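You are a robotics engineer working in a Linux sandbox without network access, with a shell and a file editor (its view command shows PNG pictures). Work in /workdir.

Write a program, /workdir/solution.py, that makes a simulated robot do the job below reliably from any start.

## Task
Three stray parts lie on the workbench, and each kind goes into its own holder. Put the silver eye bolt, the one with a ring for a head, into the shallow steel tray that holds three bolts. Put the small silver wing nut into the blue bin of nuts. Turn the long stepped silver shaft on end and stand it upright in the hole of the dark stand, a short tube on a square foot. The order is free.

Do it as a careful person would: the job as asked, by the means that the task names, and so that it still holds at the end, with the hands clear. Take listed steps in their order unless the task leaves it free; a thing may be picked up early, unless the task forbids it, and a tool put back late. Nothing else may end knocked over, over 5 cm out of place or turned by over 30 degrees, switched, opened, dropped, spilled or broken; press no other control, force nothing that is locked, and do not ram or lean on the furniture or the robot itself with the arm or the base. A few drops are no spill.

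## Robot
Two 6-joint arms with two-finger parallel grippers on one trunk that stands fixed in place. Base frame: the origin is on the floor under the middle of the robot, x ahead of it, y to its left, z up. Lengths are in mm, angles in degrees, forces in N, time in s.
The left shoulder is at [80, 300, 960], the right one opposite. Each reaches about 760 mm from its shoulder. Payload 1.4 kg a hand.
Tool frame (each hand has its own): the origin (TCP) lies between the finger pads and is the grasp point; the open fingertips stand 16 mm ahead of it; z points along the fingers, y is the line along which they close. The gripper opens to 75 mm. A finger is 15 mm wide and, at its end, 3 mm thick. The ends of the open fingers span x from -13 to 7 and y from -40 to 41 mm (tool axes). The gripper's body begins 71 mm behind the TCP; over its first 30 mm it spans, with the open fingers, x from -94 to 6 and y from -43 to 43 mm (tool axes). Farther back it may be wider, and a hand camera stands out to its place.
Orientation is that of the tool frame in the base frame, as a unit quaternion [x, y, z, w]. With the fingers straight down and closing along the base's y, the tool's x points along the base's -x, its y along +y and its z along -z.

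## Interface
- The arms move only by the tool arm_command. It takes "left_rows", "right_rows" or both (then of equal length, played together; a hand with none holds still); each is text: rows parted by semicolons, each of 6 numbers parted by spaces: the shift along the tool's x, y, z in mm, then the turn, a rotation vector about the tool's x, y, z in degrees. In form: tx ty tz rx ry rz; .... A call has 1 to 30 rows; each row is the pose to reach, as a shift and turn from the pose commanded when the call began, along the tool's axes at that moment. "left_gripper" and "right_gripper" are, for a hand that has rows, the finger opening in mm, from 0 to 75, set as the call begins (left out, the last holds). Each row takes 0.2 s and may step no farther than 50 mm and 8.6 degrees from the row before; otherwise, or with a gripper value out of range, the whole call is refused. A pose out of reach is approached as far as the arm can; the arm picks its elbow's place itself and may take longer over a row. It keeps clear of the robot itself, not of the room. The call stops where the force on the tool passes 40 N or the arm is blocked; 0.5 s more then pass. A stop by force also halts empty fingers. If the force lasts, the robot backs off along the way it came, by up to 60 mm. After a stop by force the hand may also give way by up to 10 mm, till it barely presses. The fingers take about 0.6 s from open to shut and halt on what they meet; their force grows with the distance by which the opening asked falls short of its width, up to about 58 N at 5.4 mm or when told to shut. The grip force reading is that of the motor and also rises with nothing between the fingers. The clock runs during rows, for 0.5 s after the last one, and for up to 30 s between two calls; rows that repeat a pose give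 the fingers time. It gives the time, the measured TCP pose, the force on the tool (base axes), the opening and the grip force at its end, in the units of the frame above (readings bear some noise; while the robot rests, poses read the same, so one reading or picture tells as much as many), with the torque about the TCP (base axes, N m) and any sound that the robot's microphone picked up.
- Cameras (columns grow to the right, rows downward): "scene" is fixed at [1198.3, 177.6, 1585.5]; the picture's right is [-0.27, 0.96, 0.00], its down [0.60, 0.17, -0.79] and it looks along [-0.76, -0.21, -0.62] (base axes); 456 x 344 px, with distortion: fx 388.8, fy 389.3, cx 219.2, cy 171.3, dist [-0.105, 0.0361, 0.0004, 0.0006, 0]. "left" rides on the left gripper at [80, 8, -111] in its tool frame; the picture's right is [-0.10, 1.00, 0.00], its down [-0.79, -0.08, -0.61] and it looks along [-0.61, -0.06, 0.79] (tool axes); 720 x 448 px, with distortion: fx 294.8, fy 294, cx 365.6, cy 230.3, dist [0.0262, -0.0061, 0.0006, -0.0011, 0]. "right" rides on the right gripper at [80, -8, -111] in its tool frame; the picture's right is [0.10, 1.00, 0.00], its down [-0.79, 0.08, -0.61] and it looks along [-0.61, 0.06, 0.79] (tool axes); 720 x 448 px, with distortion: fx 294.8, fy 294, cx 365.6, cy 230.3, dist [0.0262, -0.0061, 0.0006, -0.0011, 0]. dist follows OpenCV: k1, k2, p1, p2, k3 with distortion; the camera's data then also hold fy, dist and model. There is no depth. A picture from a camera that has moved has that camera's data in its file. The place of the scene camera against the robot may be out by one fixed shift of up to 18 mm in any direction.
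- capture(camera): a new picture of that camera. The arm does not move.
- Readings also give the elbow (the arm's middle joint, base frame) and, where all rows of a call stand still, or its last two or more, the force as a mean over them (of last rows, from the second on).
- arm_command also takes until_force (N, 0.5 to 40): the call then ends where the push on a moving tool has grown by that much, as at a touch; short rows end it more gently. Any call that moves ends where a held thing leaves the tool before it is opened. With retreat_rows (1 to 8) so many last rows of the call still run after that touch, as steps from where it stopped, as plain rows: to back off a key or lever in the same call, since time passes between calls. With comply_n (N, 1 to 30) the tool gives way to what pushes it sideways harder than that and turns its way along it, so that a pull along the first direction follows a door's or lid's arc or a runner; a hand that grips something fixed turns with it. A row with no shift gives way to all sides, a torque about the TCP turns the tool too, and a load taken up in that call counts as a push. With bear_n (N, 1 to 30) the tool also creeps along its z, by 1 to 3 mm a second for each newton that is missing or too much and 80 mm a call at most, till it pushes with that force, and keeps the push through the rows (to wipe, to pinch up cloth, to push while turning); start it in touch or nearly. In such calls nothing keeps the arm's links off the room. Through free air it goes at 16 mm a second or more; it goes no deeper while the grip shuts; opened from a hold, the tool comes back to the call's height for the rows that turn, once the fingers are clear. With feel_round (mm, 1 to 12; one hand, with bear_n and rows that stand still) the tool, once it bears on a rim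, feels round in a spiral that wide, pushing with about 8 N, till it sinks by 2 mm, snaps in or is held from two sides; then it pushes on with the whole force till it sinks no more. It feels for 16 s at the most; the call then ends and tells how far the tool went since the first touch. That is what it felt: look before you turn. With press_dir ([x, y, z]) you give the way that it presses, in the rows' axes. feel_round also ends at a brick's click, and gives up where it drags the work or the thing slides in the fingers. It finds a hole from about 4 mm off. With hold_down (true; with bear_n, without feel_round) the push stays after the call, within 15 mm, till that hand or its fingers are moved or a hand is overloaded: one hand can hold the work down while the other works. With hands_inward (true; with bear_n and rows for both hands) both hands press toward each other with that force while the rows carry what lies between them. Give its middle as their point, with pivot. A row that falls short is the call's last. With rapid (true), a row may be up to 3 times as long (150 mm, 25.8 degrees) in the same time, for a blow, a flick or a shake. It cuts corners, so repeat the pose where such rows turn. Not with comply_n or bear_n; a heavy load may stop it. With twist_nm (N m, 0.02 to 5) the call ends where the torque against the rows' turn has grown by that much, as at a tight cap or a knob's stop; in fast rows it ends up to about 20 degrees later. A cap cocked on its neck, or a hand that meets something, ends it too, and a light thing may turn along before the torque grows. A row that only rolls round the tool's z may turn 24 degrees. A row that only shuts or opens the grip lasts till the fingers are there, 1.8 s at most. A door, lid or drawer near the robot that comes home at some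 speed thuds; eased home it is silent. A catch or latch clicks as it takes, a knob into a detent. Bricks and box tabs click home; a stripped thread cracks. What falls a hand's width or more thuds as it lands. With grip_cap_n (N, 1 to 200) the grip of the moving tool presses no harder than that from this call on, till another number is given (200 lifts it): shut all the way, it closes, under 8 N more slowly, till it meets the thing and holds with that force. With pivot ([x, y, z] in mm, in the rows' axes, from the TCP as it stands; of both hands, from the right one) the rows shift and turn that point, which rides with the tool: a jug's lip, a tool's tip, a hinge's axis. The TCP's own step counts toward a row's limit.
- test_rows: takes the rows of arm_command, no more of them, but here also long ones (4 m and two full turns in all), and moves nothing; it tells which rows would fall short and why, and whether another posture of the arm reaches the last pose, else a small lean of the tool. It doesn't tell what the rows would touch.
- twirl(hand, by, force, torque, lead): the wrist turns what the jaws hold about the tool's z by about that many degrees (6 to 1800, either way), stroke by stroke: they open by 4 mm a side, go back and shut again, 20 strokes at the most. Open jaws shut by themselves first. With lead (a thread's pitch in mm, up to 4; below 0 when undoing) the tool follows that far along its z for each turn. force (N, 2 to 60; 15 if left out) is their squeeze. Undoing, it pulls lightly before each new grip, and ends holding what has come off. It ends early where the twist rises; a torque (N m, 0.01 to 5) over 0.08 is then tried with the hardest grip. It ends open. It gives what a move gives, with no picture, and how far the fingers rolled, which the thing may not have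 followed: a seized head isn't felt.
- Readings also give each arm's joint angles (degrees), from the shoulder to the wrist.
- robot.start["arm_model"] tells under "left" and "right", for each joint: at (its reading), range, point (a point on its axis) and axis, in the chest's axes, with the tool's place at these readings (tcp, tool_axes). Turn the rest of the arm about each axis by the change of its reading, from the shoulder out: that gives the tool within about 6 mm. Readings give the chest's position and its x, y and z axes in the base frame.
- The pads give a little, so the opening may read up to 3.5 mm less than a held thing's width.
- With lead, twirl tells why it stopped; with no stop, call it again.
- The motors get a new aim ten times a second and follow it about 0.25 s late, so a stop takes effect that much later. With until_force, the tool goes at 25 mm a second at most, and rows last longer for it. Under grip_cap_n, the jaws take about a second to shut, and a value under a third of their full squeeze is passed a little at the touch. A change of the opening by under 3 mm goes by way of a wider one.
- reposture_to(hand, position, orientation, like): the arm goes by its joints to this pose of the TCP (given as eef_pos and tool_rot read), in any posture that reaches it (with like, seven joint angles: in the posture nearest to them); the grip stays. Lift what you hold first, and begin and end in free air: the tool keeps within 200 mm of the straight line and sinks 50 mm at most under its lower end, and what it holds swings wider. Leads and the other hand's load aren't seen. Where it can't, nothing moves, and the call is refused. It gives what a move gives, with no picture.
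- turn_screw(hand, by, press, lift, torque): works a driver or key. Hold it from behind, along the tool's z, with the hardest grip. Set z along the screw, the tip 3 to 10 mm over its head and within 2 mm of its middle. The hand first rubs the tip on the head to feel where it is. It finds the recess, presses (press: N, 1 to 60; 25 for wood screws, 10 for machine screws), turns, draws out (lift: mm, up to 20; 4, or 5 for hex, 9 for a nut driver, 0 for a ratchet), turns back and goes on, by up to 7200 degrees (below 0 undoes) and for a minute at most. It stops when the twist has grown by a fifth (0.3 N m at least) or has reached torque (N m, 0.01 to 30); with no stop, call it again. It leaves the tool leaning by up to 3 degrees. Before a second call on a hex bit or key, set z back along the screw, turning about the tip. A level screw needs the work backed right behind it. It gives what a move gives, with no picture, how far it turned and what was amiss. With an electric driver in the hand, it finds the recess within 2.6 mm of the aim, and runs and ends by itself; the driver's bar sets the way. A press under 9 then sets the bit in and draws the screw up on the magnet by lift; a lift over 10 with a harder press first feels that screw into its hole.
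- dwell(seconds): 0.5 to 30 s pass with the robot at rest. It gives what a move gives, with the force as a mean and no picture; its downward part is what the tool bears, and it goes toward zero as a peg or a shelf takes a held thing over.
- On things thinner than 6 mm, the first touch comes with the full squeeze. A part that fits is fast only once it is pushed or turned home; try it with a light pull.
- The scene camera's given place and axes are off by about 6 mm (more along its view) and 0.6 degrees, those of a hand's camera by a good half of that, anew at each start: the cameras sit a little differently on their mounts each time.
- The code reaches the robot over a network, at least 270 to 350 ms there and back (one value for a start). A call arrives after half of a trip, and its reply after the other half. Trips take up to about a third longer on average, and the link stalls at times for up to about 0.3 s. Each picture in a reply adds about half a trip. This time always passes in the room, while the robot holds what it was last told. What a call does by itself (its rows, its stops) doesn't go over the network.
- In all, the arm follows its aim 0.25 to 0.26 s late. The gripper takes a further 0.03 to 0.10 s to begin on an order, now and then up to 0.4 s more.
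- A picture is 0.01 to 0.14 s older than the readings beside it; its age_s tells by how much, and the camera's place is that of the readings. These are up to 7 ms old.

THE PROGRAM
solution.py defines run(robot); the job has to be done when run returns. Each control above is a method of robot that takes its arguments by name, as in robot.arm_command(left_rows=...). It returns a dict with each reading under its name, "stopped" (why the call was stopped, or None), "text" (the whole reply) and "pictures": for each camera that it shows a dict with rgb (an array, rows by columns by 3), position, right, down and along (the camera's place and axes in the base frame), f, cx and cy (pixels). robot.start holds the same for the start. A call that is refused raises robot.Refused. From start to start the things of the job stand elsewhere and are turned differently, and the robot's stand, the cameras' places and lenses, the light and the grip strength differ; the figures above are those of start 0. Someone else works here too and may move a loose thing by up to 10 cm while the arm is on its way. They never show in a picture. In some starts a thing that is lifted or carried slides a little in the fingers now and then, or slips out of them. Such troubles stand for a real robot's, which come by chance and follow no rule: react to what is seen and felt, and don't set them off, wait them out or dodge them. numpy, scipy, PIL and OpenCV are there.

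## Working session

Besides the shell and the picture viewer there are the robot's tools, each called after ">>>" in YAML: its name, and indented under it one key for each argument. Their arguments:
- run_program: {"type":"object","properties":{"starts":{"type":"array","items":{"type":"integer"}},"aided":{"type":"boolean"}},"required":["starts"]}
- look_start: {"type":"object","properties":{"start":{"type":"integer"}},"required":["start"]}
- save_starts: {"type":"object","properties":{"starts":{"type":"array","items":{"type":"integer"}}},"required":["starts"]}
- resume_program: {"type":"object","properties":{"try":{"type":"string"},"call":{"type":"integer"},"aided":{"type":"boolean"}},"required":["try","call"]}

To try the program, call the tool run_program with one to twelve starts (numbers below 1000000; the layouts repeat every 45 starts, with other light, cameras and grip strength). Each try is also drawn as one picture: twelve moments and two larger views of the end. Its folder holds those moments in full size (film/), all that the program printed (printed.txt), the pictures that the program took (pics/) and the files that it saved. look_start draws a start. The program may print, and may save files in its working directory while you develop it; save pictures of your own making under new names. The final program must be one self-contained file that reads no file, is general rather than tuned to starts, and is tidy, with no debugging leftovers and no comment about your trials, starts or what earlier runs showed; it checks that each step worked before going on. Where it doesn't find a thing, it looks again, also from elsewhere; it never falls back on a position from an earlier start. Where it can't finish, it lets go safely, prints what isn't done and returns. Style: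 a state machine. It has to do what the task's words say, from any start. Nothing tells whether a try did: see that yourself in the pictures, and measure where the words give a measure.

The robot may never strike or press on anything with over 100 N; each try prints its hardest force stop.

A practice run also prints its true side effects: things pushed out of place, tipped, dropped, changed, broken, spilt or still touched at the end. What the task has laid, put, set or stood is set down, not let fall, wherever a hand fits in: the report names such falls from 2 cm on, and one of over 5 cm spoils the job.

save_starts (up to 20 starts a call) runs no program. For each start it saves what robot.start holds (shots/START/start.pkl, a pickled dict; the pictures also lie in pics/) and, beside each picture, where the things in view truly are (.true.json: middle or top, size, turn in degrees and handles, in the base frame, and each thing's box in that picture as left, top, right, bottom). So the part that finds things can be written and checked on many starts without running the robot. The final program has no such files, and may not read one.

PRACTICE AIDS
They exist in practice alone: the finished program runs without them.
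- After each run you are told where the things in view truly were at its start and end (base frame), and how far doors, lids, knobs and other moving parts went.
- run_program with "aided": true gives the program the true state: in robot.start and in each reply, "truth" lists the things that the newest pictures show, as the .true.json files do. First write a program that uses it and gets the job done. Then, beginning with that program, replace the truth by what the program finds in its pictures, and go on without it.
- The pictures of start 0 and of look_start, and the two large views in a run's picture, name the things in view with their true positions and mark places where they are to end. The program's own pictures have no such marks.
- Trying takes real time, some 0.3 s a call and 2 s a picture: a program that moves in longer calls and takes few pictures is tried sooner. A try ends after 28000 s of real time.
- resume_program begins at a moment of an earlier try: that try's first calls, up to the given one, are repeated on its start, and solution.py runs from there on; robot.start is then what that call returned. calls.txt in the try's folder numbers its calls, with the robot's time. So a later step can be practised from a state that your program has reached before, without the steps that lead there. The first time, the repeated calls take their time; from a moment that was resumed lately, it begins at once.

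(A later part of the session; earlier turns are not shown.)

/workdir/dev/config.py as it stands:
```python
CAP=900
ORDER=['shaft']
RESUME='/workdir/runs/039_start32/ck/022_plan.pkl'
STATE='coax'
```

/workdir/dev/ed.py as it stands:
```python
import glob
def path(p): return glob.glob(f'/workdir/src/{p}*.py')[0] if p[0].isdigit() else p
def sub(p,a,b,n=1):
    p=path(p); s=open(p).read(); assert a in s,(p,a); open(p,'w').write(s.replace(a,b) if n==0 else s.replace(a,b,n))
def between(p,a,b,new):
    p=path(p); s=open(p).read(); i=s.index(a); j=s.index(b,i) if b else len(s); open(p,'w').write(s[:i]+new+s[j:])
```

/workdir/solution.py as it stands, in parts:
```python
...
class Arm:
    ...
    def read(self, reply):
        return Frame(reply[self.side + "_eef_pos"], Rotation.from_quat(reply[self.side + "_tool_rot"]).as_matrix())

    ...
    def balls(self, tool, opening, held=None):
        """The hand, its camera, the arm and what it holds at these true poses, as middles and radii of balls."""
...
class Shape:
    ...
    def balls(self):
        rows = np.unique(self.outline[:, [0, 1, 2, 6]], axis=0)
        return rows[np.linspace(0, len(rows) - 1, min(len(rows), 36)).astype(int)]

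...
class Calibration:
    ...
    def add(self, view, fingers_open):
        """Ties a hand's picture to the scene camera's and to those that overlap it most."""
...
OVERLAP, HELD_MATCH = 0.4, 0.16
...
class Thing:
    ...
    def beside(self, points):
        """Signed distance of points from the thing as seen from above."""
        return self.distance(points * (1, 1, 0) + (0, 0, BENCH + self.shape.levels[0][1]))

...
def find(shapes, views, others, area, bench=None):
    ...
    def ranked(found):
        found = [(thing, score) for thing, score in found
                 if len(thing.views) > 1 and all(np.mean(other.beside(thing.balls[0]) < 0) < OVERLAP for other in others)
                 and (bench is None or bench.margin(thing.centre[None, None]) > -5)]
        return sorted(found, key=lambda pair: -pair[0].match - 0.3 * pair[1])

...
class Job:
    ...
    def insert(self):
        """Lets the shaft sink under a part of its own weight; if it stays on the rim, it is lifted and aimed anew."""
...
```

View /tmp/m.png

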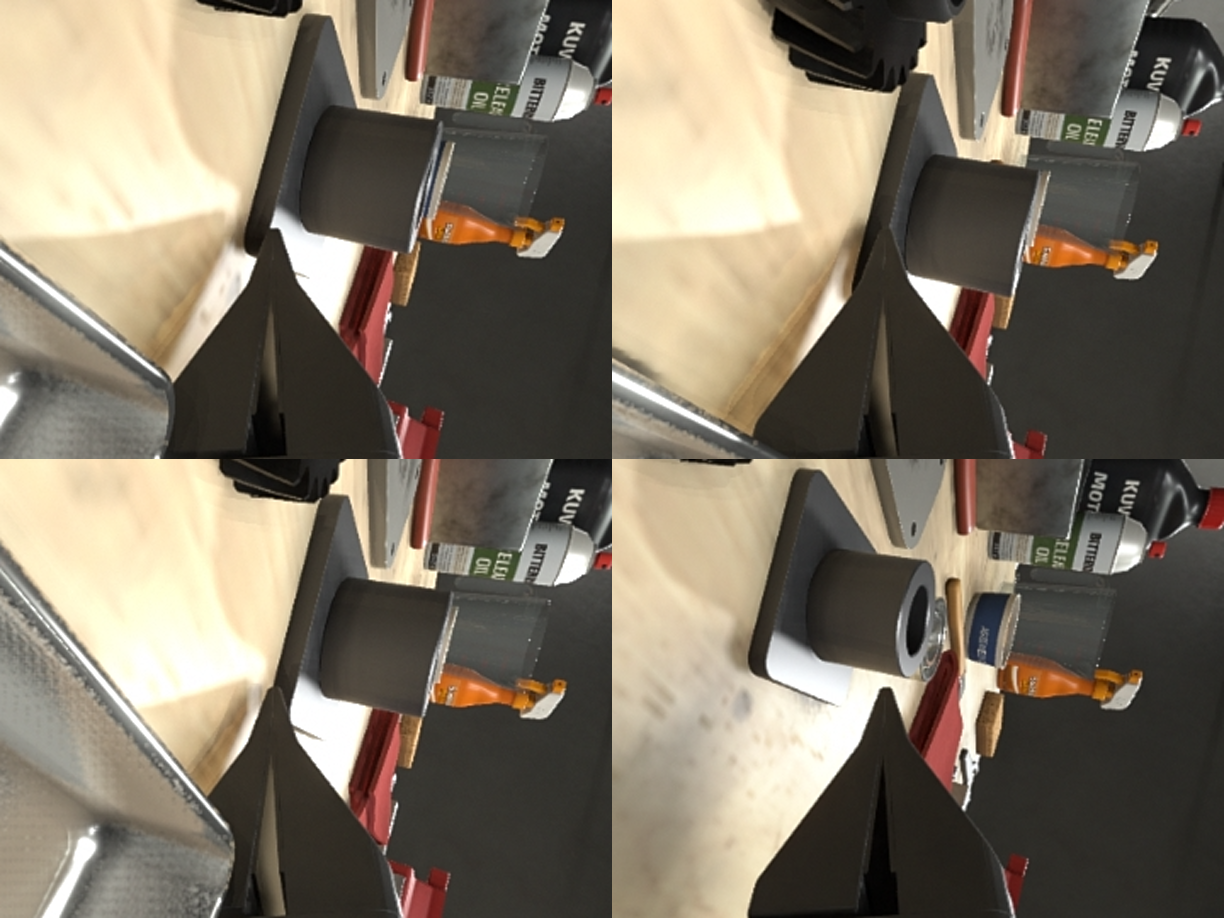

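```bash
cd /workdir && rm -r src && cp -r dev/src_037b src && printf "CAP=900\n" > dev/config.py && python build.py final && diff <(cat dev/src_036/*.py) <(cat src/*.py); wc -l solution.py; grep -n "log(" solution.py | grep -v "np.log"; grep -n traceback solution.py; awk 'length>120' solution.py; python -m pyflakes solution.py 2>&1 | head; sed -n 1,30p solution.py; cat build.py
```

```text
1656c1656
< MOST_PLANS, MOST_FAULTS, MOST_STOPS = 9, 5, 15
---
> MOST_PLANS, MOST_FAULTS, MOST_STOPS = 12, 5, 15
2272c2272,2275
<         return self.check_box if length((self.spot - box.centre)[:2]) < box.shape.reach + 20 else self.plan
---
>         if length((self.spot - box.centre)[:2]) > box.shape.reach + 20:
>             return self.plan
>         self.undone.append(f"the {self.part} was not set down, as it slipped out over the {self.holder}")
>         return self.check_box
2282 solution.py
                 if len(thing.views) > 1 and all(np.mean(other.beside(thing.balls[0]) < 0) < OVERLAP for other in others)
python3.13: No module named pyflakes
"""Puts an eye bolt into its tray, a wing nut into its bin and a shaft into its stand.

Every picture is registered on the grain of the bench top. That gives the true place of its
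camera and, picture by picture, calibrates the arms. Things are found by fitting their shapes to
the pictures, moves are planned against those shapes, and a state machine (class Job) leads each
part from the search to the final check. Lengths are in mm and angles in degrees.
"""
import copy
from dataclasses import dataclass, replace
from functools import cached_property, lru_cache
from itertools import product

import cv2
import numpy as np
from scipy.optimize import least_squares
from scipy.spatial.transform import Rotation

BENCH = 860.0
AREA = (440, 900, -480, 480)
UP = np.array([0.0, 0.0, 1.0])
SIDES = ("left", "right")


# ---------------------------------------------------------------- geometry

def turn(axis, degrees):
    """Rotation matrices about coordinate axis 0, 1 or 2."""
    angle = np.radians(np.asarray(degrees, float))
    matrix = np.zeros(angle.shape + (3, 3))
    i, j = (axis + 1) % 3, (axis + 2) % 3
import glob,sys,re
text='\n\n'.join(open(f).read().strip('\n')+'\n' for f in sorted(glob.glob('/workdir/src/*.py')))
open('/workdir/dev/core.py','w').write(text+'\n\ndef log(*a): pass\n')
if 'final' in sys.argv: open('/workdir/solution.py','w').write(re.sub(r'(?m)^ *log\(.*\n','',text))
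else: open('/workdir/solution.py','w').write(text+open('/workdir/dev/tail.py').read())
```

```bash
cd /workdir && cat src/30_views.py; sed -n 305,345p src/70_job.py
```

```text
# ---------------------------------------------------------------- pictures and calibration

def camera_frame(picture):
    axes = np.array([picture["right"], picture["down"], picture["along"]]).T
    return Frame(picture["position"], spin(spin_of(axes)))


def bench_grid(area, step, height=0.0):
    x, y = np.meshgrid(np.arange(area[0], area[1], step), np.arange(area[2], area[3], step), indexing="ij")
    return np.stack([x, y, np.full(x.shape, BENCH + height)], -1).astype(np.float32)


def meet_bench(camera, rays):
    rays = rays @ np.swapaxes(camera.axes, -1, -2)
    origin = camera.origin[..., None, :]
    return origin + rays * (BENCH - origin[..., 2:]) / rays[..., 2:]


class View:
    """A picture, the pose of its camera, what in it the robot covers and what looks like the bench's wood."""

    def __init__(self, picture, camera, arm=None, q=None, robot_balls=()):
        self.camera, self.arm, self.q = camera, arm, q
        self.focal = np.array([picture["f"], picture["fy"]], np.float32)
        self.middle = np.array([picture["cx"], picture["cy"]], np.float32)
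        self.lens = [float(value) for value in picture["dist"]]
        self.rgb = np.asarray(picture["rgb"], np.uint8)
        self.size = np.array(self.rgb.shape[1::-1])
        self.tied = False
        self.depth = self.robot_depth(robot_balls)
        self.wood = self.find_wood()

    def pixel(self, rays):
        depth = np.maximum(rays[..., 2], 1e-3)
        x, y = rays[..., 0] / depth, rays[..., 1] / depth
        square = np.minimum(x * x + y * y, 3.0)
        k1, k2, p1, p2, k3 = self.lens
        gain = 1 + square * (k1 + square * (k2 + square * k3))
        bent = np.stack([x * gain + 2 * p1 * x * y + p2 * (square + 2 * x * x),
                         y * gain + p1 * (square + 2 * y * y) + 2 * p2 * x * y], -1)
        return np.clip(bent * self.focal + self.middle, -3000, 3000)

    def rays_to(self, points):
        return (points - self.camera.origin.astype(points.dtype)) @ self.camera.axes.astype(points.dtype)

    def project(self, points):
        return self.pixel(self.rays_to(points))

    def robot_depth(self, robot_balls):
        """How far the robot is at each pixel, in steps of 5 mm; 255 where it is not in the picture."""
        depth = np.full(self.rgb.shape[:2], 255, np.uint8)
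        balls = [(ray, radius) for middles, radii in robot_balls for ray, radius in zip(self.rays_to(middles), radii)]
        for ray, radius in sorted(balls, key=lambda ball: -ball[0][2]):
            if ray[2] > max(radius + 10, 0.5 * length(ray)):
                middle = tuple(int(value) for value in self.pixel(ray))
                cv2.circle(depth, middle, int(radius * self.focal[0] / ray[2]) + 2, min(int(ray[2] / 5), 254), -1)
        return cv2.morphologyEx(depth, cv2.MORPH_OPEN, np.ones((9, 9), np.uint8))

    def shows(self, points):
        """Whether points lie in the picture and not behind the robot."""
        rays = self.rays_to(points)
        pixels = self.pixel(rays).astype(int)
        inside = np.clip(pixels, 2, self.size - 3)
        depth = self.depth[inside[..., 1], inside[..., 0]]
        return (rays[..., 2] > 0) & (pixels == inside).all(-1) & ((depth == 255) | (rays[..., 2] / 5 < depth))

    def sample(self, image, points):
        """Values of an image at a two-dimensional array of points; zero outside the picture."""
        return cv2.remap(image, self.project(points).astype(np.float32), None, cv2.INTER_LINEAR)

    def find_wood(self):
        colour = np.log(blur(self.rgb.astype(np.float32), 1.0) + 8)
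        red, green, blue = cv2.split(colour)
        hue = np.dstack([red - green, green - blue, colour.mean(-1)])
        probe = self.sample(hue, bench_grid(AREA, 8)).reshape(-1, 3)
        probe = probe[(probe[:, 0] + probe[:, 1] > 0.12) & (probe[:, 0] < 0.35) & (probe[:, 2] > 4.5)]
        if len(probe) < 20:
            return np.zeros_like(self.depth)
        usual = np.median(probe, 0)
        warmth = hue[..., :2] @ usual[:2] / (usual[:2] @ usual[:2])
        tint = hue[..., :2] @ np.array([usual[1], -usual[0]]) / length(usual[:2])
        wood = (warmth > 0.5) & (warmth < 1.8) & (abs(tint) < 0.06) & (hue[..., 2] > usual[2] - 0.9)
        wood = cv2.morphologyEx(wood.astype(np.uint8), cv2.MORPH_CLOSE, np.ones((3, 3), np.uint8))
        wood = cv2.morphologyEx(wood, cv2.MORPH_OPEN, np.ones((7, 7), np.uint8))
        return cv2.erode(wood, np.ones((5, 5), np.uint8), borderValue=0)

    def grain(self, step, sigma):
        """The wood's grain as seen from straight above, and where it is seen."""
        points = bench_grid(AREA, step)
        *colours, wood = cv2.split(self.sample(np.dstack([self.rgb, self.wood]).astype(np.float32), points))
        grey = np.log(sum(colours) / 3 + 8)
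        steep = self.camera.origin[2] - BENCH > 0.25 * length(self.rays_to(points))
        seen = ((wood > 0.99) & steep).astype(np.float32)
        fine, coarse = (blur(grey * seen, s / step) / (blur(seen, s / step) + 1e-4) for s in (sigma, 4 * sigma))
        return np.tanh((fine - coarse) / 0.04) * seen, seen


def match_patches(first, second, step, half, reach):
    """Bench points of the first grain picture and where they show in the second."""
    (grain, seen), (other, other_seen) = first, second
    half, reach = int(half / step), int(reach / step)
    other = cv2.copyMakeBorder(other, reach, reach, reach, reach, cv2.BORDER_CONSTANT, value=0) + 1e-4
    box = (2 * half + 1, 2 * half + 1)
    usable = (cv2.blur(seen, box) > 0.65) & (cv2.blur(other_seen, box) > 0.4)
    places = [(i, j) for i in range(half, grain.shape[0] - half, int(18 / step))
              for j in range(half, grain.shape[1] - half, int(18 / step)) if usable[i, j]]
    found = []
    for i, j in places[::len(places) // 160 + 1]:
        window = other[i - half:i + half + 2 * reach + 1, j - half:j + half + 2 * reach + 1]
        score = cv2.matchTemplate(window, grain[i - half:i + half + 1, j - half:j + half + 1], cv2.TM_CCORR_NORMED)
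        u, v = np.unravel_index(score.argmax(), score.shape)
        if score[u, v] > 0.4 and 0 < u < 2 * reach and 0 < v < 2 * reach:
            du, dv = ((c - a) / (4 * b - 2 * a - 2 * c + 1e-9)
                      for a, b, c in (score[u - 1:u + 2, v], score[u, v - 1:v + 2]))
            found.append((i, j, i + u + du - reach, j + v + dv - reach))
    found = np.array(found, float).reshape(-1, 2, 2) * step + (AREA[0], AREA[2])
    return found[:, 0].copy(), found[:, 1].copy()


def tie(view, other, reach):
    """Rays of two views that meet the same bench points, or None if the grain does not match."""
    view = copy.copy(view)
    guess = view.camera
    for step, sigma, half, reach, tolerance in ((2, 2.0, 30, reach, 5.0), (1, 1.5, 20, 10, 2.0), (1, 1.2, 16, 4, 1.2)):
        here, there = match_patches(view.grain(step, sigma), other.grain(step, sigma), step, half, reach)
        if len(here) < 10:
            return None
        if step > 1:
            agree = cv2.estimateAffine2D(here, there, ransacReprojThreshold=tolerance)[1]
        else:
            agree = cv2.findHomography(here, there, cv2.RANSAC, tolerance)[1]
        if agree is None or agree.sum() < 10:
            return None
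        here, there = (np.c_[points, np.full(len(points), BENCH)][agree.ravel() > 0] for points in (here, there))
        rays = view.rays_to(here)

        def misfit(change):
            return np.r_[(meet_bench(guess.nudged(change), rays) - there).ravel() * 2 / tolerance,
                         change / (15, 15, 15, 5, 5, 5)]

        view.camera = guess.nudged(least_squares(misfit, np.zeros(6), loss="soft_l1", max_nfev=15).x)
    return (rays, other.rays_to(there)) if len(rays) >= 15 and agree.mean() > 0.5 else None


FINGERTIPS = np.array([[3.7, -39.6, 16.0], [3.7, 39.6, 16.0]])


def find_fingertips(views):
    """Pixels of the two open fingertips: the tops of what stays dark in all of a hand's pictures."""
    brightest = np.max([blur(view.rgb.max(-1).astype(np.float32), 0.6) for view in views], 0)
    expected = views[0].pixel(views[0].arm.camera.inverse().place(FINGERTIPS))
    tips = []
    for u, v in expected.astype(int):
        window = cv2.resize(brightest[v - 25:v + 45, u - 35:u + 35], None, fx=4, fy=4)
        dark = (window < 1.3 * np.percentile(window, 12) + 22).astype(np.uint8)
        labels = cv2.connectedComponents(cv2.morphologyEx(dark, cv2.MORPH_OPEN, np.ones((7, 7), np.uint8)))[1]
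        if not labels[-1].any():
            return None
        rows, columns = np.nonzero(labels == 1 + np.bincount(labels[-1])[1:].argmax())
        depth = (rows - rows.min()) / 4
        if not (20 < np.sum(depth < 6) / 16 < 55 and 170 < np.sum(depth < 20) / 16 < 330):
            return None
        tips.append(((columns[depth < 1.5].mean() - 1.5) / 4 + u - 35, (rows.min() - 1.5) / 4 + v - 25))
    across, down = np.diff(tips - expected, axis=0)[0]
    return np.array(tips) if abs(across) < 10 and abs(down) < 3.5 else None


class Calibration:
    """Adjusts all camera poses and the arms' errors together, so that the grain agrees."""

    def __init__(self, arms, scene):
        self.arms = list(arms)
        self.scene, self.scene_given = scene, scene.camera
        self.views = [scene]
        self.ties = []

    def add(self, view, fingers_open):
        """Ties a hand's picture to the scene camera's and to those that overlap it most."""
        seen = view.grain(4, 4)[1]
        earlier = sorted(self.views[1:], key=lambda other: -np.sum(seen * other.seen))
        view.seen, view.fingers_open = seen, fingers_open
        settled = sum(other.arm is view.arm for other in earlier) > 1
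        for other in earlier[:2] + ([] if settled else [self.scene]):
            rays = tie(view, other, 24 if settled else 70)
            if rays is not None:
                self.ties.append((len(self.views), self.views.index(other), *rays))
                view.tied = True
        if view.tied:
            self.views.append(view)
            own = [other for other in self.views if other.arm is view.arm and other.fingers_open]
            tips = find_fingertips(own) if own and fingers_open else None
            if tips is not None:
                view.arm.fingertips = tips
            self.adjust()

    def adjust(self):
        count = len(self.views)
        size = len(Arm.USUAL)
        for _ in range(4):
            normal = np.zeros((6 * count + 2 * size,) * 2)
            pull = np.zeros(len(normal))
            for misfit, index, robust in self.terms():
                now = misfit(np.zeros(len(index)))
                slope = np.array([misfit(step) - now for step in np.eye(len(index)) * 1e-3]) * 1e3
                weighted = slope / np.sqrt(1 + (now * robust) ** 2)
                normal[np.ix_(index, index)] += weighted @ slope.T
                pull[index] -= weighted @ now
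            change = np.linalg.solve(normal, pull)
            for view, step in zip(self.views, change[:6 * count].reshape(-1, 6)):
                view.camera = view.camera.nudged(step)
            for arm, step in zip(self.arms, change[6 * count:].reshape(2, -1)):
                arm.errors = arm.errors + step
            if abs(change).max() < 0.3:
                break

    def terms(self):
        """Each misfit as a function of a change, the change's place among all, and its robustness."""
        def pose(i):
            return np.arange(6 * i, 6 * i + 6)

        def errors(arm):
            return 6 * len(self.views) + len(Arm.USUAL) * self.arms.index(arm) + np.arange(len(Arm.USUAL))

        for i, j, rays, other_rays in self.ties:
            def grain(change):
                first, second = self.views[i].camera.nudged(change[:6]), self.views[j].camera.nudged(change[6:])
                here, there = meet_bench(first, rays), meet_bench(second, other_rays)
                far = np.hypot(length(here - first.origin), length(there - second.origin))
                return ((here - there)[:, :2] / (0.002 * far[:, None])).ravel()
            yield grain, np.r_[pose(i), pose(j)], 2.0

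        for i, view in enumerate(self.views[1:], 1):
            def carried(change):
                now = view.arm.errors + change[6:]
                camera = view.arm.true_tool(view.q, now) @ view.arm.seat(now)
                return camera.change_to(view.camera.nudged(change[:6])) / (0.9, 0.9, 0.7, 0.12, 0.12, 0.12)
            yield carried, np.r_[pose(i), errors(view.arm)], 0.5

        def fixed(change):
            return self.scene_given.change_to(self.scene.camera.nudged(change)) / (12, 12, 12, 0.6, 0.6, 0.6)
        yield fixed, pose(0), 0.0

        for arm in self.arms:
            def usual(change):
                misfit = (arm.errors + change - Arm.USUAL) / Arm.SPREAD
                if arm.fingertips is None:
                    return misfit
                view = next(view for view in self.views if view.arm is arm)
                tips = view.pixel(arm.seat(arm.errors + change).inverse().place(FINGERTIPS))
                return np.r_[misfit, (tips - arm.fingertips).ravel() / 0.6]
            yield usual, errors(arm), 0.0
            self.doubt(name, [view])
            return self.plan
        return self.grasp

    def grasp(self):
        """Goes down on the thing and shuts the fingers; their width tells whether they hold it."""
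        hand, move = self.hand, self.move
        self.way, held = self.way_to_grip()
        self.source, self.spot = self.world.things[move.name].pose, self.world.things[move.name].centre
        self.after_stop = self.look_for
        hand.follow([hand.arm.true_joints(self.way[-1])], opening=move.pinch.opening)
        if self.descend(hand, self.way) < 5:
            if move.at_full_reach:
                hand.move(self.way[0], 5)
                hand.settle(0.8, 5)
                log("shallow", hand.miss())
            hand.fingers(0, move.pinch.force)
            hand.held = held
            log("width", hand.width)
            if self.holds():
                del self.world.things[move.name]
                self.place = move.choice[REST] if move.to_holder else None
                self.target = None if move.to_holder else slide(self.source, move.choice[REST])
                return self.drag if held.shape in (SHAFT, BIN) and not move.to_holder else self.lift
            self.release(move.pinch.opening)
        hand.move(self.way)
        return self.look_for

    def drag(self):
        """Slides the shaft or the bin over the bench to its better place."""
        hand = self.hand
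        self.drawn |= hand.held.shape is BIN
        hand.bear(hand.held.shape.weight / 3)
        hand.move(self.target @ hand.held.pose.inverse(), 5)
        for _ in range(6):
            hand.steady()
            log("drag", hand.miss())
            if length(hand.miss()[:2]) < 3:
                break
            hand.correct(0.7, (1, 1, 0, 0, 0, 0.5))
            hand.follow([hand.goal], 5)
```

```bash
cd /workdir && python - <<'E'
import sys; sys.path.insert(0,'dev')
from ed import *
sub('40','''        found = [(thing, score) for thing, score in found
                 if len(thing.views) > 1 and all(np.mean(other.beside(thing.balls[0]) < 0) < OVERLAP for other in others)
''','''        found = [(thing, score) for thing, score in found if len(thing.views) > 1
                 and all(np.mean(other.beside(thing.balls[0]) < 0) < OVERLAP for other in others)
''')
E
python build.py final; awk 'length>120' solution.py; python - <<'E'
import ast,re,collections
src=open('/workdir/solution.py').read(); t=ast.parse(src)
words=collections.Counter(re.findall(r'\w+',src))
for n in ast.walk(t):
    if isinstance(n,(ast.FunctionDef,ast.ClassDef)) and words[n.name]<2: print('unused def',n.name)
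    if isinstance(n,ast.FunctionDef):
        st={x.id for x in ast.walk(n) if isinstance(x,ast.Name) and isinstance(x.ctx,ast.Store)}|{a.arg for a in n.args.args}
        ld={x.id for x in ast.walk(n) if isinstance(x,ast.Name) and isinstance(x.ctx,ast.Load)}
        u=st-ld-{'_','self'}
        if u: print(n.name,u)
for n in t.body:
    if isinstance(n,ast.Assign):
        for x in ast.walk(n):
            if isinstance(x,ast.Name) and isinstance(x.ctx,ast.Store) and words[x.id]<2: print('unused const',x.id)
at=collections.defaultdict(set)
for x in ast.walk(t):
    if isinstance(x,ast.Attribute): at[x.attr].add(type(x.ctx).__name__)
print([k for k,v in at.items() if v=={'Store'}])
import builtins
defined={x.id for x in ast.walk(t) if isinstance(x,ast.Name) and isinstance(x.ctx,ast.Store)}|{a.arg for x in ast.walk(t) if isinstance(x,ast.arguments) for a in x.args+[y for y in (x.vararg,x.kwarg) if y]}|{x.name for x in ast.walk(t) if isinstance(x,(ast.FunctionDef,ast.ClassDef,ast.ExceptHandler))}|{(a.asname or a.name) for x in ast.walk(t) if isinstance(x,(ast.Import,ast.ImportFrom)) for a in x.names}
print('undefined',{x.id for x in ast.walk(t) if isinstance(x,ast.Name)}-defined-set(dir(builtins)))
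E
grep -n "open(\|import \|#" solution.py | grep -v "# ------"; cp solution.py /tmp/solution_042.py; rm -rf dev/src_042; cp -r src dev/src_042; df -h /workdir | tail -1
```

```text
candidates {'sheet'}
scan {'sheet'}
unused def __matmul__
unused def __getitem__
shift_move {'grip'}
shaft_tool {'rest'}
[]
undefined set()
8:import copy
9:from dataclasses import dataclass, replace
10:from functools import cached_property, lru_cache
11:from itertools import product
13:import cv2
14:import numpy as np
15:from scipy.optimize import least_squares
16:from scipy.spatial.transform import Rotation
/dev/vda        252G   28G   54G  34% /
```

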